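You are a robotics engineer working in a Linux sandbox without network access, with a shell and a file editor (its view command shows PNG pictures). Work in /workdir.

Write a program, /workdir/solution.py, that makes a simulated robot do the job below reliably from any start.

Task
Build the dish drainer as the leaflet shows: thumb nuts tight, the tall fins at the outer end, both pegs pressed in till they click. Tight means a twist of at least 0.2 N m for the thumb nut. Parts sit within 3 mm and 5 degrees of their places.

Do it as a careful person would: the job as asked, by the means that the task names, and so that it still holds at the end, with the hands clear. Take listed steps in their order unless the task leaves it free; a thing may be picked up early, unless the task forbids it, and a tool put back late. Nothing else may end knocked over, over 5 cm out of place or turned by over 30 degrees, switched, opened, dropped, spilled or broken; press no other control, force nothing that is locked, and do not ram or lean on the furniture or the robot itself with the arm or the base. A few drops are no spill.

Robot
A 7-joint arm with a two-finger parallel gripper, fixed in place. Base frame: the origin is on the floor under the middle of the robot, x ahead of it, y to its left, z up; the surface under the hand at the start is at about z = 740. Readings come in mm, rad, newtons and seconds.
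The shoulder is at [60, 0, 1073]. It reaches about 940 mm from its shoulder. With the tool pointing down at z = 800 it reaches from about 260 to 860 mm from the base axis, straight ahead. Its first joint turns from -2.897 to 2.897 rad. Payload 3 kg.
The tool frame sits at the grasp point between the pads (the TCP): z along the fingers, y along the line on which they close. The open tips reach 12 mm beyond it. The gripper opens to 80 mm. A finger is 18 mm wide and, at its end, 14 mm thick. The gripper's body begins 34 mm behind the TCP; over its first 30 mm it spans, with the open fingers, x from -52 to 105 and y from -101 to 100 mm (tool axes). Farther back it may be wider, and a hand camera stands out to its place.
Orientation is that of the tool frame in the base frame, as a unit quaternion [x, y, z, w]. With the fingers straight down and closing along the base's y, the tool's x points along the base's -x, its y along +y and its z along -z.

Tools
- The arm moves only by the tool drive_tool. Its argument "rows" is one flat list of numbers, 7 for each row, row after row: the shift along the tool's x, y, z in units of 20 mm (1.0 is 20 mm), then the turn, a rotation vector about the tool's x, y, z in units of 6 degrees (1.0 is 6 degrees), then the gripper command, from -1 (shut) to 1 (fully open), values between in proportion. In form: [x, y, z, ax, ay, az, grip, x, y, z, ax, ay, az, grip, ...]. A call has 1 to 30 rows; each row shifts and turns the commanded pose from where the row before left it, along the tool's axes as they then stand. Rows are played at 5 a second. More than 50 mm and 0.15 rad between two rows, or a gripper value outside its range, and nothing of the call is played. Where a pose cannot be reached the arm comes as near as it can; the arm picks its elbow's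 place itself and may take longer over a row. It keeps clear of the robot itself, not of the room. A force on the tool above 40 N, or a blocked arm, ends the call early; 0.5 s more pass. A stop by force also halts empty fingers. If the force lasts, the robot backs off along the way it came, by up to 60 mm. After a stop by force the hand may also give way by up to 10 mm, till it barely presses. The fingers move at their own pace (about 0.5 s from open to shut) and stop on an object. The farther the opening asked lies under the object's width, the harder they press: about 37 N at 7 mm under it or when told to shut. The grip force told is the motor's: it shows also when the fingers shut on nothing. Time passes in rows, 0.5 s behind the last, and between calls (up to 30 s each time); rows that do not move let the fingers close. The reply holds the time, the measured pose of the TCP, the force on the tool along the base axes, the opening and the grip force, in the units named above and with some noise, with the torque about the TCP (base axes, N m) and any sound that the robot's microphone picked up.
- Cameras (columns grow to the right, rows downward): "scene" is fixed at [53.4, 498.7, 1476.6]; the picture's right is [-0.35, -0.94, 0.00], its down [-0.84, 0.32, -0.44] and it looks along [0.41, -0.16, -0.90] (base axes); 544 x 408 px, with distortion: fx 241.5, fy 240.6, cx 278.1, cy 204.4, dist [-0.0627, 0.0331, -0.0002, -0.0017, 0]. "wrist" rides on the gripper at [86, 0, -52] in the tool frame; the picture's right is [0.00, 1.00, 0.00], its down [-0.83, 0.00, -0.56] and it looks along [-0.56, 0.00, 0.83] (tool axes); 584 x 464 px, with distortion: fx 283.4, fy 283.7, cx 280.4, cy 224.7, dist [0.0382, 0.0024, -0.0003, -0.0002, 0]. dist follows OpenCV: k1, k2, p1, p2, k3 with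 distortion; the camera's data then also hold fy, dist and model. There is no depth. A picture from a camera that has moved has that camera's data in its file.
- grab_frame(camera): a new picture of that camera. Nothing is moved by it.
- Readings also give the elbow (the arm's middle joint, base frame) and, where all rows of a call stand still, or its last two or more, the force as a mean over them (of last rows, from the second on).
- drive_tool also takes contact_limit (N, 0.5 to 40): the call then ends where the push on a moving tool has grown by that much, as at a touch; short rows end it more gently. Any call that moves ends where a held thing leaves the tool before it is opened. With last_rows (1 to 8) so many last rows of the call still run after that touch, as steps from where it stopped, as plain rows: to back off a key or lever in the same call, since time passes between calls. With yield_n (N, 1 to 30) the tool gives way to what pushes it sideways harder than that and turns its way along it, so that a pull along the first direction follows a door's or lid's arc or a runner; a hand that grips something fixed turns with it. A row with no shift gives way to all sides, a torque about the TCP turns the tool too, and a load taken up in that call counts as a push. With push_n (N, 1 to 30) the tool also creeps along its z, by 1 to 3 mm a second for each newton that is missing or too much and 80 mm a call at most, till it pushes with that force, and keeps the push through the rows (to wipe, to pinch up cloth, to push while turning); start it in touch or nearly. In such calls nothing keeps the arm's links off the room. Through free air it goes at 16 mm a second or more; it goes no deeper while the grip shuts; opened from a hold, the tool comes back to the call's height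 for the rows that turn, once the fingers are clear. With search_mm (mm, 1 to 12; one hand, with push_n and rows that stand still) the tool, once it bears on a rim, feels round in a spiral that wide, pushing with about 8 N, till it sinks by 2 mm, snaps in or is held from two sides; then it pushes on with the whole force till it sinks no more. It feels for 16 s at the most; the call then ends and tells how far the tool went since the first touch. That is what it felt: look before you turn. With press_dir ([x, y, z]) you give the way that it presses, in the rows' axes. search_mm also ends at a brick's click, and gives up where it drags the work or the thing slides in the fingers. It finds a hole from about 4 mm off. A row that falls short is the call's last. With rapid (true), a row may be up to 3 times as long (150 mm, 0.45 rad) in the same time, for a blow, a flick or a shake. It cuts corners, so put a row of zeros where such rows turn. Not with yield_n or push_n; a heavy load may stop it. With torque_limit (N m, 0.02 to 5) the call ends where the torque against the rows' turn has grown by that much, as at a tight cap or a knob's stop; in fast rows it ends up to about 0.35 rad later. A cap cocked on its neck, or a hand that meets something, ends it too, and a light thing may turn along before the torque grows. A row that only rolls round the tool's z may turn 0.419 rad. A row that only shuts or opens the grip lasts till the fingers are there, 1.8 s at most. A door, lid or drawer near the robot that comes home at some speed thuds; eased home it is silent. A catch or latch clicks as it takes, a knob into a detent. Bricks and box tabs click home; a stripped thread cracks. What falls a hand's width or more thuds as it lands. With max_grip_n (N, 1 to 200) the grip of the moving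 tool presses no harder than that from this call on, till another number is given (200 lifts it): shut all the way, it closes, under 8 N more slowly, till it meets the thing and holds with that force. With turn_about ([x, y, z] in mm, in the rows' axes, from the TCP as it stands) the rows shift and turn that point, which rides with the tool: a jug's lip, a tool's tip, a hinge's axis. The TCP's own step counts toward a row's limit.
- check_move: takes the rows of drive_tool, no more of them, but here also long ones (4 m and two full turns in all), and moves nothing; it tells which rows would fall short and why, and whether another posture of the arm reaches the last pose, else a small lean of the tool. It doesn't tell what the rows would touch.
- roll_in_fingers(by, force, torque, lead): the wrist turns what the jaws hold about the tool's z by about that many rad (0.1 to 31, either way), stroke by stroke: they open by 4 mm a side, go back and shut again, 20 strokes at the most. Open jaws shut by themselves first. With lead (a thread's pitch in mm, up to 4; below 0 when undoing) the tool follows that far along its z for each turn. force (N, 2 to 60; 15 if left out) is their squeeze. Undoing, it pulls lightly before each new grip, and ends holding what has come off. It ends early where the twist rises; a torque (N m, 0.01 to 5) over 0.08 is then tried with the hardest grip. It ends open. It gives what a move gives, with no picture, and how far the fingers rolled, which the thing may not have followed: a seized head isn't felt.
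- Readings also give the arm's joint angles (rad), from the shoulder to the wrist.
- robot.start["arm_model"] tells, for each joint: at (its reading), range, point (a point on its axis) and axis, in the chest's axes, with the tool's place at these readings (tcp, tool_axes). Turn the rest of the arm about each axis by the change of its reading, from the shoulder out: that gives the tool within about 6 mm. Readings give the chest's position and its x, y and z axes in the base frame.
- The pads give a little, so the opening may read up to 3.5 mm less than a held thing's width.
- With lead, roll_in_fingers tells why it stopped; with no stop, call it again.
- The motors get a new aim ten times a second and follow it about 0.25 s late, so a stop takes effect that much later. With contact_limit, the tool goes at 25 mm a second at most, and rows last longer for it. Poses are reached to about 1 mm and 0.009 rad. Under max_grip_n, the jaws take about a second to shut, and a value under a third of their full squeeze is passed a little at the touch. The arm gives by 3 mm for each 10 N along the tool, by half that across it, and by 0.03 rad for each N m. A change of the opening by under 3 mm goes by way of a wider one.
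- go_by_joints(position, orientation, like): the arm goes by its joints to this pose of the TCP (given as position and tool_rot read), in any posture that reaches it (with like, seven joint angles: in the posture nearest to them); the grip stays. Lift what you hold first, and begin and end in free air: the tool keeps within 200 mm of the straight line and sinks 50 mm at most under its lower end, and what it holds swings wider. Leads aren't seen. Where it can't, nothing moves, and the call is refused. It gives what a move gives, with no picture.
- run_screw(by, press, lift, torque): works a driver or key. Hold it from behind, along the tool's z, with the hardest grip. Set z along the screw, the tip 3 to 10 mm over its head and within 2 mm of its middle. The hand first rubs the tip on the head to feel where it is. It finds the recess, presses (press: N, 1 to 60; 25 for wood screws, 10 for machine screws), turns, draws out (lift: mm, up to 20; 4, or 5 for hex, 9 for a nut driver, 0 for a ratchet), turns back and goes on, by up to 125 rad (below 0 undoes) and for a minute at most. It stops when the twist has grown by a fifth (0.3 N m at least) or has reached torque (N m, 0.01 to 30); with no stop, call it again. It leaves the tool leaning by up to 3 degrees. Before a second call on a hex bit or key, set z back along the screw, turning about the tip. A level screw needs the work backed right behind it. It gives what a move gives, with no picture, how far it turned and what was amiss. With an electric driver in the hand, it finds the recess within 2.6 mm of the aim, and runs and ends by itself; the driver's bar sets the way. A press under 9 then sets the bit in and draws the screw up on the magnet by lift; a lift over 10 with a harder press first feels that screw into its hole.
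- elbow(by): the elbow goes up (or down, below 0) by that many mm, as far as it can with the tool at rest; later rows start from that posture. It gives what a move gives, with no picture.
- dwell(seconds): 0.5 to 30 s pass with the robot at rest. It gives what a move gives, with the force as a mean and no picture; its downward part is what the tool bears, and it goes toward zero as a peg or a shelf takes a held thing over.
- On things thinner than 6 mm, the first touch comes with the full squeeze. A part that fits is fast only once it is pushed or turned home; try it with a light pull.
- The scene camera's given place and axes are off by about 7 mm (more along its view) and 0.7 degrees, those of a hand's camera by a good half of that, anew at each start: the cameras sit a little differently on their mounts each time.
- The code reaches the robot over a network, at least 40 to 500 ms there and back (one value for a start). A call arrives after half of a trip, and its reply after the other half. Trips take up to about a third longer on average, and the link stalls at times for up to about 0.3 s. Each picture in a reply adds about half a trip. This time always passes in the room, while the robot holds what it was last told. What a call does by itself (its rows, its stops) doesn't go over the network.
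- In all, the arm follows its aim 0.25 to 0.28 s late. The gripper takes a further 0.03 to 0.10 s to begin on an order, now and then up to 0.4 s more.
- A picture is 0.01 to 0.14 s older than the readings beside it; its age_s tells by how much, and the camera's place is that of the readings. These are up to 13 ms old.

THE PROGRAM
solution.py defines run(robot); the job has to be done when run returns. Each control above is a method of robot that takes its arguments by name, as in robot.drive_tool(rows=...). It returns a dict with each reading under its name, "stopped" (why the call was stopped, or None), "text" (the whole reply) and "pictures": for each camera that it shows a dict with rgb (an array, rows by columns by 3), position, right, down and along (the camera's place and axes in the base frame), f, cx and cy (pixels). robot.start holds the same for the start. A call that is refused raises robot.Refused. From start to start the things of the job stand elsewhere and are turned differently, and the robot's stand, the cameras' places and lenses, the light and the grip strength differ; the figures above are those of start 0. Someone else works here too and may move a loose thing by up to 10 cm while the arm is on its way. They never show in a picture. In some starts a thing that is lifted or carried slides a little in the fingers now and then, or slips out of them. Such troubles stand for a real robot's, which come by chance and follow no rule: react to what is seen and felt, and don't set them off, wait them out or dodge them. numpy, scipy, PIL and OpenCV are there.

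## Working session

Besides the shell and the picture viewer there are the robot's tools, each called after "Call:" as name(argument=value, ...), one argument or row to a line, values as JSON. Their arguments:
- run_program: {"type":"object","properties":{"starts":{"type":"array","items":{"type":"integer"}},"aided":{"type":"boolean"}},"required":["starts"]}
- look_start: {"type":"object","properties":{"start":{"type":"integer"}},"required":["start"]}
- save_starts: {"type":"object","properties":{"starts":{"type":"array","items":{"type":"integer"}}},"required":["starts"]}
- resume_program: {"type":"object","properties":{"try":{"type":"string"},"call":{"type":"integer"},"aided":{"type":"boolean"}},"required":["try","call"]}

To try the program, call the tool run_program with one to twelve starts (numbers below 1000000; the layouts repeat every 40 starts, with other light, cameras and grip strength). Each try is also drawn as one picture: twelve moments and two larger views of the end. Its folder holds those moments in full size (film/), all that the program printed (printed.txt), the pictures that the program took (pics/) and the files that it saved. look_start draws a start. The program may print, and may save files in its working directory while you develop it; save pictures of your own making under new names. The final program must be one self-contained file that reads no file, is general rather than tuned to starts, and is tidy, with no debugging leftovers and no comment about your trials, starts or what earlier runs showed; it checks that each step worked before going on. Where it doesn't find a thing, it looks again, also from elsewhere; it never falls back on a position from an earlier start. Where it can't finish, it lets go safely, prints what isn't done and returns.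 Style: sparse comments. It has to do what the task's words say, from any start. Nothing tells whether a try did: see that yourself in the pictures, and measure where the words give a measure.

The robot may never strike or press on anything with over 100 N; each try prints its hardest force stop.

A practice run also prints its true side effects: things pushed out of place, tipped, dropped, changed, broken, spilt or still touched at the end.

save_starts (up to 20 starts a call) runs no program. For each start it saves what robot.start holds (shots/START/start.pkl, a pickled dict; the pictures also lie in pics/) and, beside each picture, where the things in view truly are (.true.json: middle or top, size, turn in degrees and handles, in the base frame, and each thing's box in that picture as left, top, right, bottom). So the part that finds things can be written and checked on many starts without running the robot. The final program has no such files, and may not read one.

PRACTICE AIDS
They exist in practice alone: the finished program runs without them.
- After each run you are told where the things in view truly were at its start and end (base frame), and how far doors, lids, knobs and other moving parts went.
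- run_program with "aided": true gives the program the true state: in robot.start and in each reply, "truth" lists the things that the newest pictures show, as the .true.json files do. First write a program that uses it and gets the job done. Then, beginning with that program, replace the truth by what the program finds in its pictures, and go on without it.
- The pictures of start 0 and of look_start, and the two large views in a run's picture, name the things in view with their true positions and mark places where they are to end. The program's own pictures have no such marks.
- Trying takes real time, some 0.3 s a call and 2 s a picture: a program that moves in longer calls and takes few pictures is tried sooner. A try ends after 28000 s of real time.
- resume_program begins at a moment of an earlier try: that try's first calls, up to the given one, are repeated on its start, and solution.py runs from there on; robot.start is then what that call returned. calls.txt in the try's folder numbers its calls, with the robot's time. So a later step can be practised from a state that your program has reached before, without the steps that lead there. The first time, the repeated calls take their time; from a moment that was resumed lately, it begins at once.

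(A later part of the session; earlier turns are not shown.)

```bash
cd /workdir; cat src/h_job.py
```

```text
STEPS = ([('rail', frame(RAIL_MIDDLE, y)) for y in RAIL_SIDES]
         + [('nut', frame(x, y, RAIL_HEIGHT)) for x, y in STUDS]
         + [('tall fin', frame(RAIL_MIDDLE + x, 0, 1.5)) for x in NOTCHES[:3]]
         + [('short fin', frame(RAIL_MIDDLE + x, 0, 1.5)) for x in NOTCHES[3:]]
         + [('holder', frame(*FRAME)), ('divider', frame(*FRAME, 3.3))]
         + [('peg', frame(x, y, -12)) for x, y in SOCKETS])
THREAD_PITCH = 1.0
SNUG, FIRM, TIGHT = 0.1, 0.36, 0.24
TAPS = np.array([frame(yaw=137.5 * i)[:3, 0] * 0.6 * np.sqrt(i) for i in range(1, 13)])


class Scout:
    """Travelling and looking: keeps the scene up to date."""

    def __init__(self, robot):
        self.arm, self.scene = Arm(robot), Scene()
        self.slab = self.held = self.grip = self.in_hand = None
        self.last_seen, self.misses, self.holder_moved = {}, 0, False

    def travel(self, goal):
        arm, load = self.arm, self.held and (self.in_hand, self.held.shape)
        poses = Room(self.scene, self.held).route(arm.aim, goal, max(arm.opening, arm.width), load)
        if poses is None:
            self.back_off()
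            raise Setback('there is no free way')
        arrived = arm.go(*poses, step=49, turn=8.5, still=1)
        self.check_hold()
        if not arrived or norm((arm.pose - goal)[:3, 3]) > 12:
            note('  travel', arm.stopped, (arm.pose - goal)[:3, 3])  #dbg
            self.back_off()
            raise Setback('the arm was stopped on its way')

    def back_off(self):
        arm = self.arm
        arm.aim = arm.pose
        if arm.aim[2, 3] < self.scene.table + 300:
            arm.rise(30, step=15, contact_limit=15)

    def check_hold(self):
        arm = self.arm
        if self.held and (arm.width < 0.3 * self.grip.width or 'left the tool' in (arm.stopped or '')):
            part, self.held = self.held, None
            note('  LOST', arm.pose[:3, 3], arm.stopped, arm.heard)  #dbg
            part.pose = arm.pose @ self.in_hand
            self.forget(part)
            arm.aim = arm.pose
            arm.rise(max(20, self.scene.table + HEADROOM + 12 - arm.pose[2, 3]), step=20)
            raise Setback(f'the {part.kind} slipped out of the fingers')

    def forget(self, part):
        self.scene.parts.remove(part)
        self.last_seen[part.kind] = np.r_[part.middle[:2], self.scene.table + 20]

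    def look(self):
        view = self.arm.look()
        if self.held:
            self.held.pose = view.carried[self.held] = view.tool @ self.in_hand
        return view

    def look_from(self, poses, count=9):
        views, room = [], Room(self.scene, self.held)
        if not self.held:
            self.arm.opening = 80
        for pose in poses:
            if len(views) < count and min(room.gaps(pose, 80)) > 20:
                with contextlib.suppress(Setback):
                    self.travel(pose)
                    views.append(self.look())
        return views

    def look_over(self, point, distance=310):
        ways = ((-55, 30), (0, 12), (55, 30), (0, 48), (25, 52), (-25, 52), (110, 30))
        return self.look_from([looking_at(point, heading(point - SHOULDER) + turn, slant, distance + further)
                               for further in (0, 70) for turn, slant in ways], 3)

    def survey(self):
        scene, views, start = self.scene, [], to_polar(self.arm.aim)
        self.arm.go(from_polar(*start[:3], np.clip(start[3], -80, 150)))
        bearings = sorted(range(-45, 100, 28), reverse=bool(start[0] > 25))
        for radius, lean in ((440, 10), (520, -5), (380, 0)):
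            views += self.look_from([from_polar(b, radius, 1090, 0, 0, lean) for b in bearings])
            if views:
                scene.balance(views)
                self.slab = spot_slab(scene, views)
            if self.slab:
                break
            bearings.reverse()
        else:
            raise Failed('the slab was not found')
        scene.parts = [self.slab]
        leaflet = spot_leaflet(scene, views, self.slab)
        scene.parts.append(leaflet)
        top = self.slab.pose[:3, 3]
        for ways in (((-70, 29, 280), (0, 6, 270), (0, 52, 270), (70, 29, 280)),
                     ((100, 25, 320), (35, 45, 300), (-35, 15, 300), (-100, 25, 320))):
            views += self.look_from([looking_at(top, heading(top - SHOULDER) + turn, *way)
                                     for turn, *way in ways])
            if calibrate(scene, self.slab, views) > 0.75:
                break
        else:
            raise Failed('the slab could not be measured')
        scene.settle(leaflet, views)
        note('mount', untwist(inv(CAMERA_MOUNT) @ scene.mount), 'table', scene.table, len(views))  #dbg
        take_stock(scene, views, top, 620)
        self.find_all()
        scene.border = cv2.convexHull(np.float32(np.vstack([part.skin[:, :2] for part in scene.parts])))

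    def forget_what_is_gone(self, views):
        """Drops the loose things that are no longer in their places; tells if there were any."""
        scene = self.scene
        gone = [part for part in scene.parts if part.kind in ENGAGE and part.seat is None
                and part is not self.held and is_gone(scene, part, views)]
        for tray in scene.of('rack') + scene.of('stand'):
            load = [part for part in scene.parts if part.kind in ENGAGE and part.seat is None
                    and (abs(carry(inv(tray.pose), part.middle)) < tray.shape.high)[:2].all()]
            if set(load) & set(gone):
                gone = list(dict.fromkeys(gone + load + [tray]))
        for part in gone:
            note('  GONE', part.kind, part.middle)  #dbg
            self.forget(part)
        return bool(gone)

    def find_fallen(self, kind, views, place, enough):
        """Searches the pictures for a part that may lie anyhow, and makes sure from close by."""
        scene = self.scene
        guess, likeness = spot_fallen(scene, views, kind, place, 190)
        if likeness < LIKE:
            return False
        scene.parts.append(guess)
        close = self.look_over(guess.middle, 190 + 0.3 * norm(guess.shape.high - guess.shape.low))
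        scene.parts.remove(guess)
        part, likeness = spot_fallen(scene, close or views, kind, guess.middle, 40)
        if likeness > enough:
            part.stray = True
            scene.parts.append(part)
        return likeness > enough

    def find(self, kind):
        """Looks from ever more places for a missing thing, first where it was last seen."""
        scene, middle = self.scene, to_polar(self.slab.pose)[0]
        places = [from_polar(middle + turn, radius, scene.table, 0)[:3, 3] for radius, turn in
                  ((700, 25), (700, 0), (720, -25), (680, -45), (400, -40), (350, 0), (400, 40), (650, 50))]
        last = self.last_seen.get(kind)
        if last is not None:
            places = [last] + sorted(places, key=lambda place: norm(place - last))
        for enough, place in itertools.product((0.7, 0.55), places):
            views, count = self.look_over(place), len(scene.of(kind))
            if not views:
                continue
            fallen = last is not None and kind in ENGAGE
            found = fallen and self.find_fallen(kind, views, place, enough)
            changed = self.forget_what_is_gone(views)
            if changed or not fallen:
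                take_stock(scene, views, place, 280)
            if found or changed or len(scene.of(kind)) > count:
                return
        raise Failed(f'a {kind} was not found')

    def find_all(self):
        for _ in range(25):
            missing = list(filter(self.scene.lacks, STOCK))
            if not missing:
                return
            self.find(missing[0])
        raise Failed('the parts could not be told apart')

    def measure(self, base, view):
        """Corrects the pose of the slab, or of another part on which something is set down."""
        scene, before = self.scene, base.pose
        scene.fit(base, [view], before, np.array([0.4, 0.4, 0.02, 0.01, 0.01, 0.15]) * (1 if base is self.slab else 5))
        share, count = scene.support(base, [view])
        note('  ' + base.kind, untwist(inv(before) @ base.pose).round(1)[[0, 1, 5]], '%.2f %d' % (share, count))  #dbg
        if base is self.slab:
            if share < 0.6 and count > 30:
                self.relocate_slab()
            self.follow_slab()
        elif share < 0.25 and count > 30:
            self.forget(base)
            raise Setback(f'the {base.kind} has been moved')

    def follow_slab(self):
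        for part in self.scene.parts:
            if part.seat is not None:
                part.pose = self.slab.pose @ part.seat

    def relocate_slab(self):
        scene, slab = self.scene, self.slab
        views = self.look_over(slab.middle + 30 * UP, 380)
        others, scene.parts = scene.parts, []
        rough = spot_slab(scene, views)
        scene.parts = others
        trials = []
        for pose in [slab.pose] + ([rough.pose] if rough else []):
            for span, turn in ((12, 4), (2, 1)):
                slab.pose = pose
                self.follow_slab()
                likeness, pose = scene.settle(slab, views, span, turn), slab.pose
            trials.append((likeness, pose))
        likeness, slab.pose = max(trials, key=lambda trial: trial[0])
        self.follow_slab()
        note('  WARN slab relocated', slab.middle, '%.2f' % likeness)  #dbg
        if likeness < 0.55:
            raise Failed('the slab was lost')
        raise Setback('the slab has moved')


class Hand(Scout):
    """Picking parts up and setting them down."""

    def aim_at(self, part, grip):
        """Measures the part afresh, and returns the pose of the tool for the grip."""
        view = self.look()
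        before = part.pose  #dbg
        if self.forget_what_is_gone([view]):
            self.arm.go(standoff(self.scene, part.pose @ grip.approach), step=15)
            raise Setback('something has been moved')
        self.scene.refine(part, [view])
        note('  seen %.2f' % self.scene.likeness(part, [view]), untwist(inv(before) @ part.pose).round(1))  #dbg
        return part.pose @ grip.approach

    def pick(self, part, grip):
        arm, tool = self.arm, part.pose @ grip.approach
        note('pick', part.kind, part.middle, 'w', grip.width, 'at', grip.pose[:3, 3].round(), 'tool', to_polar(tool)[3:].round(), 'cost %.0f' % grip.cost)  #dbg
        arm.opening = max(grip.opening, 56)
        self.travel(standoff(self.scene, tool))
        tool = self.aim_at(part, grip)
        arm.opening = grip.opening
        if arm.go(tool @ frame(z=-36), step=5, still=1, contact_limit=8):
            tool = self.aim_at(part, grip)
            arm.go(tool @ frame(z=-32), tool, step=4, contact_limit=6)
        arrived = norm((arm.pose - tool)[:3, 3]) < 3
        if arrived:
            arm.jaws(0)
        note('  width', arm.width, arm.force, untwist(inv(tool) @ arm.pose).round(1), arm.stopped)  #dbg
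        # A part that leans on something may stand askew in the fingers until it is lifted.
        most = grip.opening - 2 if part.stray else grip.width + 1.9
        if arrived and max(1, grip.width - 2.9) < arm.width < most:
            offset = untwist(inv(arm.pose) @ tool) * (1, 0, 1, 0, 1, 0)
            self.held, self.grip, self.in_hand = part, grip, twist(offset) @ inv(grip.pose)
            free = arm.rise(28, step=7, **({'contact_limit': 14} if part.stray else {}))
            self.check_hold()
            free = free and arm.rise(30, step=15)
            self.check_hold()
            note('  lifted', free, arm.width, arm.force) if part.stray else 0  #dbg
            if free and abs(arm.width - grip.width + 0.5) < 2.4:
                return
            arm.go(tool, step=4, contact_limit=8)
        self.let_go(grip.opening)
        self.forget(part)
        self.misses += 1
        grip.cost += 3
        raise Setback(f'the {part.kind} could not be picked up')

    def drag(self, part):
        """Presses the shut fingers on a part that cannot be gripped, and draws it into the open."""
        arm, (tool, shift) = self.arm, plan_drag(self.scene, part)
        note('drag', part.kind, part.middle.round(), 'at', tool[:3, 3].round(), 'by', shift.round())  #dbg
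        arm.opening = 56
        self.travel(standoff(self.scene, tool))
        arm.jaws(0, 10)
        arm.go(tool @ frame(z=-20), step=12)
        arm.go(tool @ frame(z=8), step=2, contact_limit=3)
        note('  touch', (arm.pose - tool)[:3, 3], arm.force)  #dbg
        arm.go(shifted(arm.aim, shift), step=4.2, push_n=5)
        note('  dragged', (arm.pose - tool)[:3, 3], arm.force, arm.stopped)  #dbg
        arm.rise(70, step=10)
        part.pose, self.misses = shifted(part.pose, shift), 0
        self.forget(part)

    def let_go(self, opening, stop=None):
        arm = self.arm
        arm.jaws(opening)
        self.held = None
        if stop and stop.lean:
            # A fin that went in leaning can stick so; the finger tips brush it upright.
            pivot = rigid(stop.base.pose[:3, :3], arm.aim[:3, 3] + 30 * UP)
            arm.go(pivot @ frame(pitch=0.75 * stop.lean) @ inv(pivot) @ arm.aim, turn=1.5, contact_limit=8)
        arm.go(arm.aim @ frame(z=-24), step=6)
        arm.go(arm.aim @ frame(z=-40), step=20, still=2)

    def measure_held(self, view):
        """Corrects the part's pose in the fingers, where it may have slid."""
        part, scene = self.held, self.scene
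        trials = []
        for spans, spread, penalty in ((np.zeros(6), (0.4, 0.15, 0.4, 0.2, 0.6, 0.2), 0),
                                       ((10, 0, 12, 0, 14, 0), (2, 0.15, 2, 0.2, 3, 0.2), 0.1)):
            part.pose = view.tool @ self.in_hand
            scene.search(part, [view], view.tool, spans, 21)
            scene.fit(part, [view], view.tool, spread, (4, 3, 2, 2))
            trials.append((scene.support(part, [view])[0] - penalty, part.pose))
            note('  in hand %.2f' % (trials[-1][0] + penalty), untwist(inv(view.tool) @ part.pose @ inv(self.in_hand)).round(1))  #dbg
        _, part.pose = max(trials, key=lambda trial: trial[0])
        self.in_hand = inv(view.tool) @ part.pose

    def tool_for(self, stop, height=0.0):
        return shifted(stop.place(stop.pose) @ inv(self.in_hand), height * UP)

    def height_over(self, stop):
        return self.arm.pose[2, 3] - self.tool_for(stop)[2, 3]

    def is_down(self, stop):
        self.check_hold()
        note('  down', (self.arm.pose - self.tool_for(stop))[:3, 3].round(1), self.arm.force, (self.arm.stopped or '')[8:40])  #dbg
        return self.height_over(stop) < (2.0 if self.held.kind == 'nut' and stop.final else 3.5)

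    def lower(self, stop):
        self.arm.rise(-self.height_over(stop) - 2.5, step=2 if stop.engage > 8 else 1.2, contact_limit=5)
        return self.is_down(stop)

    def is_on_rim(self, stop):
        return self.height_over(stop) > stop.engage - 4

    def tap_around(self, stop, offsets):
        """Tries places around the aim; dragging a long part over the rim would turn it in the fingers."""
        error = self.height_over(stop) - stop.engage
        if self.held.kind == 'peg' and abs(error) > 1.8:
            # The picture fixes the tip but for its distance, which the touch now tells.
            ray = self.arm.pose[:3, :3] @ (self.in_hand - self.scene.mount)[:3, 3]
            self.in_hand = shifted(self.in_hand, -error / ray[2] * ray @ self.arm.pose[:3, :3])
            note('  WARN tip', error)  #dbg
        for offset in offsets:
            if self.held.kind == 'rail' and not self.is_on_rim(stop):
                break
            self.arm.rise(4, step=4)
            self.arm.go(shifted(self.tool_for(stop, self.height_over(stop)), offset))
            if self.lower(stop):
                return True
        return False

    def push_down(self, stop, rows, **options):
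        down = [float(value) for value in -self.arm.aim[2, :3]]
        self.arm.play([np.zeros(6)] * rows, press_dir=down, **options)
        note('  search' if 'search_mm' in options else '  push')  #dbg
        return self.is_down(stop)

    def work_in(self, stop, scale):
        kind = self.held.kind
        if kind in ('peg', 'divider'):
            return self.tap_around(stop, scale * TAPS)
        if kind == 'rail' and self.tap_around(stop, 0.6 * scale * TAPS[:6]):
            return True
        for _ in range(2):
            if kind == 'rail' and not self.is_on_rim(stop) and self.push_down(stop, 20, push_n=10, yield_n=2):
                return True
            if self.push_down(stop, 5, push_n=8, search_mm=3):
                return True
            if self.is_on_rim(stop):
                break
        return False

    def slide_in(self, stop):
        """Lowers the held part at a stop, feeling for the opening if it catches."""
        for scale in (1.0, 1.4, 1.8):
            self.travel(self.tool_for(stop, stop.engage + 28))
            view = self.look()
            self.measure_held(view)
            if stop.base:
                self.measure(stop.base, view)
            for height in (14, 8, 4):
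                self.arm.go(self.tool_for(stop, stop.engage + height), step=6, turn=2)
                self.check_hold()
            if self.lower(stop) or self.lower(stop) or stop.engage and self.work_in(stop, scale):
                return
            self.arm.rise(stop.engage + 20 - self.height_over(stop), step=5)
            self.check_hold()
        raise Setback(f'the {self.held.kind} did not go in')

    def press(self):
        arm = self.arm
        arm.heard = ''
        for _ in range(16):
            arm.rise(-1.3, step=0.7)
            note('  press', arm.force[2], arm.heard)  #dbg
            if 'snap' in arm.heard or 'click' in arm.heard:
                return
            self.check_hold()
            if arm.force[2] > 26:
                break
        arm.rise(30, step=3)
        raise Setback('the peg did not click')

    def set_down(self, stop):
        part = self.held
        note('  to', stop.base and stop.base.kind, stop.place(stop.pose)[:3, 3].round(), 'up', stop.pose[2, :3].round(1), 'tool', to_polar(self.tool_for(stop))[3:].round())  #dbg
        self.slide_in(stop)
        if stop.final and part.kind == 'peg':
            self.press()
        self.let_go(release(part.kind, self.grip, stop), stop)
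        part.pose, part.stray = stop.place(stop.rest), True
        if stop.base is None and stop.rest is not stop.pose:
            self.forget(part)

    def put_aside(self):
        """Sets the held part down anywhere, best where it stands upright."""
        part = self.held
        stops = relay_stops(Room(self.scene, part), part.kind)
        for stop in stops:
            stop.cost += 10 * (1 - stop.rest[2, 2])
        _, stop = Planner(self.scene, part, stops).best_stop(inv(self.in_hand), self.grip, 0)
        if stop is None:
            raise Failed(f'there is no room to put the {part.kind} down')
        self.set_down(stop)

    def bring(self, parts, stops):
        """Takes one of the parts to one of the stops or a relay further; returns the part if it is there."""
        planners = [Planner(self.scene, part, stops) for part in parts]
        for relays in range(4):
            options = [(*planner.best_grip(part.pose, relays), part, planner)
                       for part, planner in zip(parts, planners)]
            _, grip, pose, part, planner = min(options, key=lambda option: option[0])
            if grip:
                part.pose = pose
                stop = planner.best_stop(grip.pose, grip, relays)[1]
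                note('plan', relays) if relays else 0  #dbg
                self.pick(part, grip)
                self.set_down(stop)
                return None if relays else part
        raise NoWay(f'no way was found to pick up the {parts[0].kind}')


class Job(Hand):
    """The steps of the leaflet."""

    def open_steps(self):
        return [(kind, seat) for kind, seat in STEPS if not any(part.seat is seat for part in self.scene.parts)]

    def move_holder(self, fin):
        """Brings the holder to where a fin that lies flat can be stood up on its rim."""
        scene, stops = self.scene, []
        holder, = scene.of('holder')
        home = holder.pose
        for stop in relay_stops(Room(scene, holder), 'holder'):
            if stop.pose[2, 2] > 0.99:
                holder.pose = stop.pose
                planner = Planner(scene, fin, rim_stops(holder, fin.kind))
                stop.cost = min(grip.cost + planner.best_stop(grip.pose, grip, 0)[0]
                                for grip in planner.grips if grip.width > 60)
                stops.append(stop)
        holder.pose = home
        note('move holder', sorted(round(min(s.cost, 99)) for s in stops)[:5])  #dbg
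        self.holder_moved = bool(self.bring([holder], stops))

    def stroke(self, start, span, limit, sink=0.0):
        """Turns the nut by one stroke and goes back; tells if the twist reached the limit."""
        arm, light = self.arm, limit == SNUG
        arm.jaws(0, 9 if light else 200)
        if abs(arm.width - 24.8) > 2.5:
            raise Setback('the nut is not on its stud')
        free = arm.roll(span if light else min(span, 60), 20 if light else 3, sink, torque_limit=limit)
        reached = not free and 'torque grew' in arm.stopped
        note('  stroke', limit, '%.0f' % (to_polar(start)[3] - to_polar(arm.pose)[3]), arm.width, arm.force, arm.torque[2], (arm.stopped or '')[8:50])  #dbg
        arm.jaws(34)
        arm.roll(to_polar(arm.aim)[3] - to_polar(start)[3], 23.9)
        arm.go(start)
        return reached

    def screw(self, nut):
        """Runs a nut down its stud, twists it firmly, and tests that it is tight."""
        arm = self.arm
        stud = to_polar(nut.pose @ frame(z=16) @ HAND_DOWN)[:3]
        low, high = Room(self.scene, nut).sweep(from_polar(*stud, 0))
        start, span = from_polar(*stud, high), high - low
        arm.opening = 36
        self.travel(shifted(start, 45 * UP))
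        for height in (25, 12):
            arm.go(shifted(start, height * UP), step=10)
        arm.go(start, step=3, contact_limit=6)
        note('  sweep', low, high, (arm.pose - start)[:3, 3], arm.stopped)  #dbg
        try:
            for turned in np.arange(0, 3200, span):
                if self.stroke(start, span, SNUG, THREAD_PITCH * span / 360 + (turned < 300)):
                    self.stroke(start, span, FIRM)
                    self.stroke(start, span, FIRM)
                    if self.stroke(start, span, TIGHT):
                        return
            raise Setback('a nut did not get tight')
        except Setback:
            self.forget(nut)
            raise
        finally:
            self.let_go(36)

    def is_seated(self, part, views):
        scene, seat = self.scene, self.slab.pose @ part.seat
        scene.fit(part, views, seat, (1, 1, 1, 0.3, 3 if part.kind in FIN_HEIGHTS else 0.3, 0.3), (6, 4, 3, 2))
        shift, turn = norm(part.middle - carry(seat, part.shape.middle)), norm(untwist(inv(seat) @ part.pose)[3:])
        likeness = scene.likeness(part, views)
        note('  sits', part.kind, untwist(inv(seat) @ part.pose).round(1), '%.2f' % likeness)  #dbg
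        part.pose = seat
        if part.kind == 'holder' and scene.is_reversed(part, views):
            return False
        return shift < 2.7 and turn < 4.5 and likeness > 0.35

    def check(self, part, views):
        """Makes sure that a part is in its seat, if in doubt from close by; else its step is open again."""
        if self.is_seated(part, views):
            return True
        views = self.look_over(part.middle, 230)
        self.scene.settle(self.slab, views, 1, 0.3)
        self.follow_slab()
        if self.is_seated(part, views):
            return True
        note('  WARN not seated', part.kind)  #dbg
        self.forget(part)
        return False

    def make_way(self, part):
        """Changes things so that a part for which no plan was found can be brought to its seat."""
        if self.forget_what_is_gone(self.look_over(part.middle)):
            return
        graspable = Planner(self.scene, part, []).can_grip(part.pose)
        if graspable and part.kind in FIN_HEIGHTS and self.scene.loose('holder') and not self.holder_moved:
            self.move_holder(part)
        else:
            self.drag(part)

    def attempt(self, kind, seat):
        if self.held:
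            self.put_aside()
        self.find_all()
        loose = self.scene.loose(kind)
        parts = [part for part in loose if part.stray] or loose
        if self.misses > 2 and parts[0].stray:
            return self.drag(parts[0])
        try:
            part = self.bring(parts, seat_stops(self.slab, kind, seat))
        except NoWay:
            return self.make_way(parts[0])
        if part:
            part.seat = seat
            if kind == 'nut':
                self.screw(part)
            view = self.look()
            with contextlib.suppress(Setback):
                self.measure(self.slab, view)
            self.check(part, [view])

    def install(self, kind, seat):
        self.misses, self.holder_moved = 0, False
        for _ in range(16):
            try:
                self.attempt(kind, seat)
            except Setback as setback:
                print(f'Trying again: {setback}.')
                note('  SETBACK', setback)  #dbg
            if any(part.seat is seat for part in self.scene.parts):
                return
        raise Failed(f'the {kind} could not be put in its place')

    def inspect(self):
        """Looks the drainer over once more for parts that have been pushed out of place."""
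        views = [view for x in (-60, 120) for view in self.look_over(carry(self.slab.pose, (x, 0, 45)))]
        self.scene.settle(self.slab, views, 2, 1)
        self.follow_slab()
        for part in list(self.scene.parts):
            if part.seat is not None and part.kind not in ('rail', 'nut', 'peg'):
                self.check(part, self.scene.best_views(part, views, 3))

    def give_up(self):
        with contextlib.suppress(Failed, Setback):
            if self.held:
                self.put_aside()
        if self.held:
            self.arm.rise(self.scene.table - self.arm.pose[2, 3], step=4, contact_limit=4)
            self.let_go(self.grip.opening)


def run(robot):
    robot = Spy(robot)  #dbg
    grips.cache_clear()
    job = Job(robot)
    try:
        job.survey()
        for _ in range(3):
            for kind, seat in job.open_steps():
                job.install(kind, seat)
            job.inspect()
            if not job.open_steps():
                print('The drainer is built.')
                return
    except (Failed, Setback, robot.Refused) as trouble:
        print(f'Stopped: {trouble}.')
        job.give_up()
    print('Not done:', ', '.join(kind for kind, _ in job.open_steps()))
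```

```bash
cd /workdir; cat src/e_find.py src/e_later.py
```

```text
LIKE = 0.4


def hallmark(kind, rest):
    """The shape by which a part is first spotted from above."""
    if kind == 'peg' and rest[2, 2] > 0.9:
        shape = Shape('teal')
        shape.prism(ring(0, 0, 8, 10), 0, 116)
        shape.circle(0, 0, 116, 8.4, 16)
    elif kind == 'rack':
        shape = Shape('wood')
        shape.block(-110, 110, -68, 68, 0, 8)
        for x, side, height in itertools.product(RACK_SLOTS, (-5, 5), FIN_HEIGHTS.values()):
            shape.line((x + side, -25, height + 7), (x + side, 25, height + 7))
    else:
        shape = SHAPES[kind]
    return shape


def plan_of(shape, rest):
    """Layers of level edges with their normals, and points inside and just outside the outline."""
    eye = carry(inv(rest), 5000 * UP)
    points, tangents = shape.edges(eye)
    seen = ~shape.hides(points + 1.5 * eye / norm(eye), eye, 0.6)
    points, tangents = carry(rest, points), tangents @ rest[:3, :3].T
    seen &= abs(tangents[:, 2]) < 0.25
    layers, total = [], seen.sum()
    while seen.any():
        layer = seen & (points[:, 2] > points[seen, 2].max() - 5)
        if layer.sum() > 0.2 * total:
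            layers.append((points[layer, 2].mean(), points[layer, :2], tangents[layer, 1::-1] * (-1, 1)))
        seen &= ~layer
    flat = carry(rest, shape.skin)[:, :2]
    hull = cv2.convexHull(flat.astype(np.float32))
    spans = [spaced(low - 9, high + 9, 2.5) for low, high in zip(flat.min(0), flat.max(0))]
    grid = np.array(list(itertools.product(*spans)))
    depth = np.array([cv2.pointPolygonTest(hull, tuple(point), True) for point in grid])
    return layers, grid[(depth > 1) & (depth < 25)], grid[(depth < -3) & (depth > -9)]


def level_map(scene, views, grid, height, colour, blur):
    """Edges and colour on a level plane, averaged over the views."""
    points = np.dstack([grid, np.full(grid.shape[:2], height)])
    total, weight = np.zeros((*grid.shape[:2], 3), np.float32), np.full(grid.shape[:2], 0.4)
    for view in views:
        local = carry(inv(view.tool @ scene.mount), points).astype(np.float32)
        pixels = view.pixels(local).astype(np.float32)
        rgb = cv2.remap(view.rgb, pixels, None, cv2.INTER_LINEAR, borderMode=cv2.BORDER_REPLICATE)
        free = cv2.remap(view.free(scene.mount), pixels, None, cv2.INTER_NEAREST)
        free *= (local[..., 2] > 20) * np.minimum(1, 450 / norm(local, axis=2)) ** 2
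        total += np.dstack([edge_field(rgb, blur, 6.0), scene.shade(rgb, colour)]) * free[..., None]
        weight += free
    return (total / weight[..., None]).astype(np.float32)


def likely_places(scene, views, kind, rest, centre, reach):
    """Poses within reach of the centre at which such a part may lie, the likeliest first."""
    shape = hallmark(kind, rest)
    layers, inside, outside = plan_of(shape, rest)
    radius = norm(outside, axis=1).max()
    cell = max(2.5, radius / 45)
    half, size = int(radius / cell) + 2, int(reach / cell)
    steps = cell * np.arange(-size - half, size + half + 1)
    grid = np.dstack(np.meshgrid(centre[0] + steps, centre[1] + steps))
    maps = [level_map(scene, views, grid, scene.table + z, shape.colour, 0.8) for z, _, _ in layers]
    count = sum(len(points) for _, points, _ in layers)
    best, turns = np.full((2 * size + 1,) * 2, -9.0), np.zeros((2 * size + 1,) * 2)
    upright_round = kind in ROUND and abs(rest[2, 2]) > 0.9
    even = np.allclose(inside.mean(0), 0, atol=2) and kind not in ('slab', 'stand')
    for yaw in [0] if upright_round else np.arange(0, 180 if even else 360, min(10, 100 * cell / radius)):
        turn = frame(yaw=yaw)[:2, :2].T

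        def cells(points):
            return tuple(np.round(points @ turn / cell + half).astype(int).T[::-1])

        merit = 0
        for (_, points, normals), image in zip(layers, maps):
            kernel = np.zeros((2 * half + 1, 2 * half + 1, 3), np.float32)
            np.add.at(kernel[..., :2], cells(points), 2 * doubled(normals @ turn) / count)
            if image is maps[-1] and shape.colour != 'grey':
                np.add.at(kernel[..., 2], cells(inside), 1 / len(inside))
                np.add.at(kernel[..., 2], cells(outside), -0.8 / len(outside))
            merit = merit + cv2.matchTemplate(image, kernel, cv2.TM_CCORR)
        turns[merit > best] = yaw
        best = np.maximum(best, merit)
    while best.max() > 0.12:
        row, column = map(int, np.unravel_index(best.argmax(), best.shape))
        yield frame(*grid[row + half, column + half], scene.table, turns[row, column]) @ rest, best.max()
        cv2.circle(best, (column, row), int(14 / cell) + 1, -9.0, -1)


def spot(scene, views, kind, rest, centre, reach):
    """Adds missing parts of a kind that lie within reach of the centre to the scene."""
    def keep(likeness, part, enough):
        if scene.lacks(kind) and likeness > enough and not scene.overlaps(part):
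            scene.parts.append(part)
            note('  found', kind, part.middle, '%.2f' % likeness)  #dbg
            return True
        return False

    doubtful = []
    for pose, _ in itertools.islice(likely_places(scene, views, kind, rest, centre, reach), 40):
        part = Part(kind, pose)
        if not scene.overlaps(part):
            likeness = scene.settle(part, views)
            if not keep(likeness, part, 0.7):
                doubtful.append((likeness, part))
        if not scene.lacks(kind) or len(doubtful) == 5:
            break
    for likeness, part in sorted(doubtful, key=lambda pair: -pair[0]):
        keep(likeness, part, LIKE)


def spot_slab(scene, views):
    """Finds the slab roughly; it is checked in one picture, as the camera is not calibrated yet."""
    best, most = None, LIKE
    places = likely_places(scene, views, 'slab', resting('slab'), (350, 200), 700)
    for (pose, _), yaw in itertools.product(itertools.islice(places, 2), (0, 180)):
        slab = Part('slab', pose @ frame(yaw=yaw))
        view = scene.best_views(slab, views, 1)
        scene.search(slab, view, slab.pose, (12, 12, 9, 0, 0, 2), 7)
        scene.fit(slab, view, slab.pose, (10, 10, 10, 0.7, 0.7, 3), (5, 4, 3, 2))
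        likeness = scene.likeness(slab, view)
        if likeness > most:
            best, most = Part('slab', frame(*slab.pose[:2, 3], pose[2, 3], heading(slab.pose[:3, 0]))), likeness
    return best


def calibrate(scene, slab, views):
    """Measures the slab together with how the camera really sits on its mount."""
    start, trials = slab.pose, []
    for depth in (0, -7, 7):
        slab.pose, scene.mount = start, CAMERA_MOUNT @ frame(z=depth)
        for reaches, height in (((12, 10, 8, 6, 4), 0.1), ((6, 4, 3, 2, 2), 5)):
            scene.fit(slab, views, slab.pose, (10, 10, height, 0.01, 0.01, 5), reaches, calibrate=True)
        trials.append((scene.likeness(slab, views), slab.pose, scene.mount))
    likeness, slab.pose, scene.mount = max(trials, key=lambda trial: trial[0])
    scene.table = slab.pose[2, 3] - SLAB_THICKNESS
    return likeness


def spot_leaflet(scene, views, slab):
    """Finds the leaflet, which leans back somewhere beyond the slab."""
    out = slab.pose[:3, 1] * np.sign(slab.pose[:2, 1] @ slab.pose[:2, 3])
    base = frame(*slab.middle[:2], scene.table, heading(out))
    poses = np.array([base @ frame(x, y, 0, yaw) for x, y, yaw in itertools.product(
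        range(84, 270, 8), range(-240, 241, 12), range(-24, 25, 3))])
    merit = np.zeros(len(poses))
    for margin in (-7, 7):
        edge = 211 + margin
        points = carry(LEAFLET, [(0, y, -margin) for y in spaced(-200, 200, 50)]
                       + [(0, y, z) for y in (-edge, edge) for z in spaced(10, 200, 40)])
        points = points @ poses[:, :3, :3].transpose(0, 2, 1) + poses[:, None, :3, 3]
        for view in views:
            local = carry(inv(view.tool @ scene.mount), points)
            free = view.free(scene.mount) * (scene.shade(view.rgb, 'pale') - 0.5)
            merit -= margin * (sample(free, view.pixels(local)) * (local[..., 2] > 20)).sum(1)
    leaflet = Part('leaflet', poses[merit.argmax()])
    scene.settle(leaflet, views, 10)
    return leaflet


def spot_fins(scene, views, centre, reach):
    """Finds the rack, and tells the fins in its slots by their height."""
    for pose, _ in itertools.islice(likely_places(scene, views, 'rack', np.eye(4), centre, reach), 4):
        rack = Part('rack', pose)
        if scene.overlaps(rack):
            continue
        close = scene.best_views(rack, views, 6)
        fins = [Part('short fin', pose @ frame(x, 0, 8)) for x in RACK_SLOTS]
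        scene.parts += [rack] + fins
        for span in (8, 2):
            seen = []
            for fin, x in zip(fins, RACK_SLOTS):
                trials = []
                for kind in FIN_HEIGHTS:
                    fin.kind, fin.shape, fin.pose = kind, SHAPES[kind], rack.pose @ frame(x, 0, 8)
                    trials.append((scene.settle(fin, close, span, span / 4), kind, fin.pose))
                likeness, fin.kind, fin.pose = max(trials, key=lambda trial: trial[0])
                fin.shape = SHAPES[fin.kind]
                if likeness > 0.55:
                    seen.append((fin, untwist(inv(rack.pose) @ fin.pose @ frame(-x, 0, -8))))
            if seen:
                rack.pose = rack.pose @ twist(np.median([offset for _, offset in seen], axis=0))
        del scene.parts[-7:]
        note('  rack', rack.middle, [fin.kind[0] for fin, _ in seen])  #dbg
        if seen or scene.settle(rack, close) > 0.7:
            scene.parts += [rack] + [fin for fin, _ in seen]
            return


def is_gone(scene, part, views):
    """Whether the pictures show the part's place well, and the part is not there."""
    views = scene.best_views(part, views, 2)
    if max(scene.in_sight(part.skin[::3], view, part).mean() for view in views) < 0.15:
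        return False
    pose = part.pose
    gone = scene.likeness(part, views) < 0.45 and scene.refine(part, views) < 0.4
    part.pose = pose
    return gone


def take_stock(scene, views, centre, reach):
    """Looks for the parts that are missing from the scene."""
    if scene.lacks('rack'):
        spot_fins(scene, views, centre, reach)
    if scene.lacks('stand'):
        spot(scene, views, 'stand', resting('stand'), centre, reach)
    for stand, (kind, lift) in itertools.product(scene.of('stand'), (('divider', 18), ('peg', 6))):
        if scene.lacks(kind):
            spot(scene, views, kind, resting(kind, lift=lift), stand.middle, 90)
    for kind in ('holder', 'rail', 'nut'):
        if scene.lacks(kind):
            spot(scene, views, kind, resting(kind), centre, reach)




class Clues:
    """The edges and the colours in some pictures that the known parts do not account for."""

    def __init__(self, scene, views, colours):
        self.views, self.cameras, self.maps = views, [], []
        for view in views:
            camera, free = inv(view.tool @ scene.mount), view.free(scene.mount)
            edges, fresh = free.copy(), {colour: np.ones_like(free) for colour in colours}
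            for part in scene.parts:
                for pixel in scene.outline(part, view)[1]:
                    cv2.circle(edges, tuple(map(round, pixel)), 3, 0, -1)
                skin = carry(camera, part.skin)
                hull = view.pixels(skin[view.covers(skin)]).astype(np.int32)
                for colour in colours:
                    if len(hull) and (part.shape.colour == colour or part.kind == 'leaflet'):
                        cv2.fillConvexPoly(fresh[colour], cv2.convexHull(hull), 0.7)
            shades = [(scene.shade(view.rgb, colour) * fresh[colour] - 0.5) * free for colour in colours]
            self.maps.append(np.dstack([view.field * edges[..., None], *shades]).astype(np.float32))
            self.cameras.append(camera.astype(np.float32))

    def match(self, poses, marks, blur):
        """How well the marks of a part fit in each of the poses."""
        points, tangents, layers = np.float32(marks[:, :3].T), np.float32(marks[:, 3:6].T), marks[:, 6]
        painted, merit = np.flatnonzero(layers), np.zeros(len(poses))
        for view, camera, image in zip(self.views, self.cameras, self.maps):
            image = cv2.GaussianBlur(image, (0, 0), blur)
            image[..., :2] *= np.hypot(blur, 1.8) / 2
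            for first in range(0, len(poses), 2000):
                local = camera @ np.float32(poses[first:first + 2000])
                at, way = local[:, :3, :3] @ points + local[:, :3, 3:], local[:, :3, :3] @ tangents
                found = sample(image, view.pixels(at.transpose(0, 2, 1)))
                dx, dy = (way[:, i] - at[:, i] * way[:, 2] / np.maximum(at[:, 2], 1) for i in (0, 1))
                edge = found[..., 0] * (dy * dy - dx * dx) - found[..., 1] * 2 * dx * dy
                edge = np.minimum(edge / (dx * dx + dy * dy + 0.1), 0.8)[:, layers == 0]
                colour = found[:, painted, layers[painted].astype(int)]
                merit[first:first + 2000] += edge.mean(1) + 0.5 * colour.mean(1)
        return merit / len(self.views)


def marks_of(shape, rest, colours, random):
    """Points that show from above, each with the direction of its edge or the layer of its colour."""
    eye = carry(inv(rest), 5000 * UP)
    groups = [(*shape.edges(eye), 0, 44)]
    for layer, colour in enumerate(colours, 2):
        points = shape.skin[shape.paint == colour]
        groups.append((points, 0 * points, layer, 14))
    marks = []
    for points, tangents, layer, count in groups:
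        seen = ~shape.hides(points + 1.5 * unit(eye), eye, -0.3) & (abs(tangents @ rest[2, :3]) < 0.9)
        marks.append(random.permutation(np.c_[points, tangents, np.full(len(points), layer)][seen])[:count])
    return np.vstack(marks)


def twists(sixes):
    poses = np.tile(np.eye(4), (len(sixes), 1, 1))
    poses[:, :3, :3] = Rotation.from_rotvec(sixes[:, 3:], degrees=True).as_matrix()
    poses[:, :3, 3] = sixes[:, :3]
    return poses


def scatter(scene, shape, rest, centre, reach, random):
    """Random poses around the centre in which a part lies on the table or on other things."""
    count = int(np.clip(3 * reach ** 2, 12000, 120000))
    lean = random.normal(0, 18, (count, 2)) * (random.random((count, 1)) < 0.6)
    place = centre[:2] + random.uniform(-reach, reach, (count, 2))
    poses = (twists(np.c_[place, np.zeros((count, 3)), random.uniform(0, 360, count)])
             @ twists(np.c_[np.zeros((count, 3)), lean, np.zeros(count)]) @ rest)
    ground = np.full((400, 400), scene.table)

    def cells(points):
        return tuple(np.moveaxis(((points[..., :2] - centre[:2]) / 5 + 200).astype(int).clip(0, 399), -1, 0))

    for part in scene.parts:
        np.maximum.at(ground, cells(part.skin), part.skin[:, 2])
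    points = random.permutation(shape.skin)[:40] @ poses[:, :3, :3].transpose(0, 2, 1) + poses[:, None, :3, 3]
    lifts = np.sort(ground[cells(points)] - points[..., 2], axis=1)
    poses[:, 2, 3] += lifts[np.arange(count), random.choice([-1, -1, -3, -10], count)].clip(
        scene.table - points[..., 2].min(1))
    return poses


def unlike(poses, merit, shape, count):
    """The best poses, at most one of each bunch of similar ones."""
    order = np.argsort(-merit)[:50 * count]
    middles = poses[order, :3, :3] @ shape.middle + poses[order, :3, 3]
    keys = np.c_[middles[:, :2] / 16, 1.4 * poses[order, :3, 2]].round()
    return poses[order[np.sort(np.unique(keys, axis=0, return_index=True)[1])[:count]]]


def climb(clues, poses, shape, marks, random):
    """Improves each pose by ever smaller random changes; returns the poses and their merits."""
    middle = frame(*shape.middle)
    levers = [norm(np.cross(marks[:, :3] - middle[:3, 3], axis), axis=1).mean() for axis in np.eye(3)]
    scale = np.r_[1, 1, 1, np.minimum(np.degrees(1 / np.array(levers)), 3)]
    for size in np.geomspace(5, 0.7, 16):
        changes = random.normal(0, size, (len(poses), 28, 6)) * (random.random((len(poses), 28, 6)) < 0.5)
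        changes[:, 0] = 0
        moves = middle @ twists(changes.reshape(-1, 6) * scale) @ inv(middle)
        trials = np.repeat(poses, 28, axis=0) @ moves
        merit = clues.match(trials, marks, size).reshape(-1, 28)
        poses = trials[28 * np.arange(len(poses)) + merit.argmax(1)]
    return poses, merit.max(1)


def straighten(scene, part):
    """Levels a part that all but lies flat, and turns a round one so that its y axis is level."""
    axis = part.pose[:3, 2]
    if part.kind in ROUND:
        level = unit(cross(UP, axis + 1e-6))
        part.pose = rigid(np.c_[cross(level, axis), level, axis], part.pose[:3, 3])
    up = part.pose[2, :3] * (abs(part.pose[2, :3]) == abs(part.pose[2, :3]).max())
    up = part.pose[:3, :3] @ unit(up)
    pivot = frame(*part.middle)
    pose = pivot @ twist(np.r_[0, 0, 0, unit(cross(up, UP)) * angle(up, UP)]) @ inv(pivot) @ part.pose
    skin = carry(pose, part.shape.skin)
    if norm(skin - part.skin, axis=1).max() < 1.8:
        height = skin[:, 2].min() - scene.table
        part.pose = shifted(pose, -height * (height < 2.5) * UP)


def spot_fallen(scene, views, kind, centre, reach):
    """The best match for a part that may lie anyhow, and how well it is seen."""
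    shape, random = SHAPES[kind], np.random.default_rng(len(views) + reach)
    colours = sorted(set(shape.paint) - {'any'})
    clues = Clues(scene, views, colours)
    best, most = (None, 0.0), 0.0
    for pitch, roll in RESTS[kind]:
        if min(pitch, roll) < 0:
            continue
        rest = resting(kind, pitch, roll)
        marks = marks_of(shape, rest, colours, random)
        poses = scatter(scene, shape, rest, centre, reach, random)
        poses = unlike(poses, clues.match(poses, marks, 5.0), shape, 100)
        for pose in unlike(*climb(clues, poses, shape, marks, random), shape, 5):
            part = Part(kind, pose)
            scene.fit(part, views, frame(*part.middle), (4, 4, 4, 6, 6, 6), (5, 4, 3, 2, 2))
            if part.skin[:, 2].min() < scene.table - 4 or scene.overlaps(part):
                continue
            if kind == 'holder' and scene.is_reversed(part, views):
                part.pose = part.pose @ frame(z=82, roll=180)
            likeness = scene.likeness(part, views)
            merit = likeness * (0.3 + clues.match(part.pose[None], marks, 1.5)[0])
            note('   guess', kind, pitch, roll, part.middle.round(), part.pose[2, :3].round(2) * 10, '%.2f %.2f' % (likeness, merit)) if 'V' in globals() else 0  #dbg
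            if merit > most:
                best, most = (part, likeness), merit
    if best[0]:
        straighten(scene, best[0])
        note('  fallen', kind, best[0].middle.round(), 'up', best[0].pose[2, :3].round(2) * 10, '%.2f %.2f' % (best[1], most))  #dbg
    return best
```

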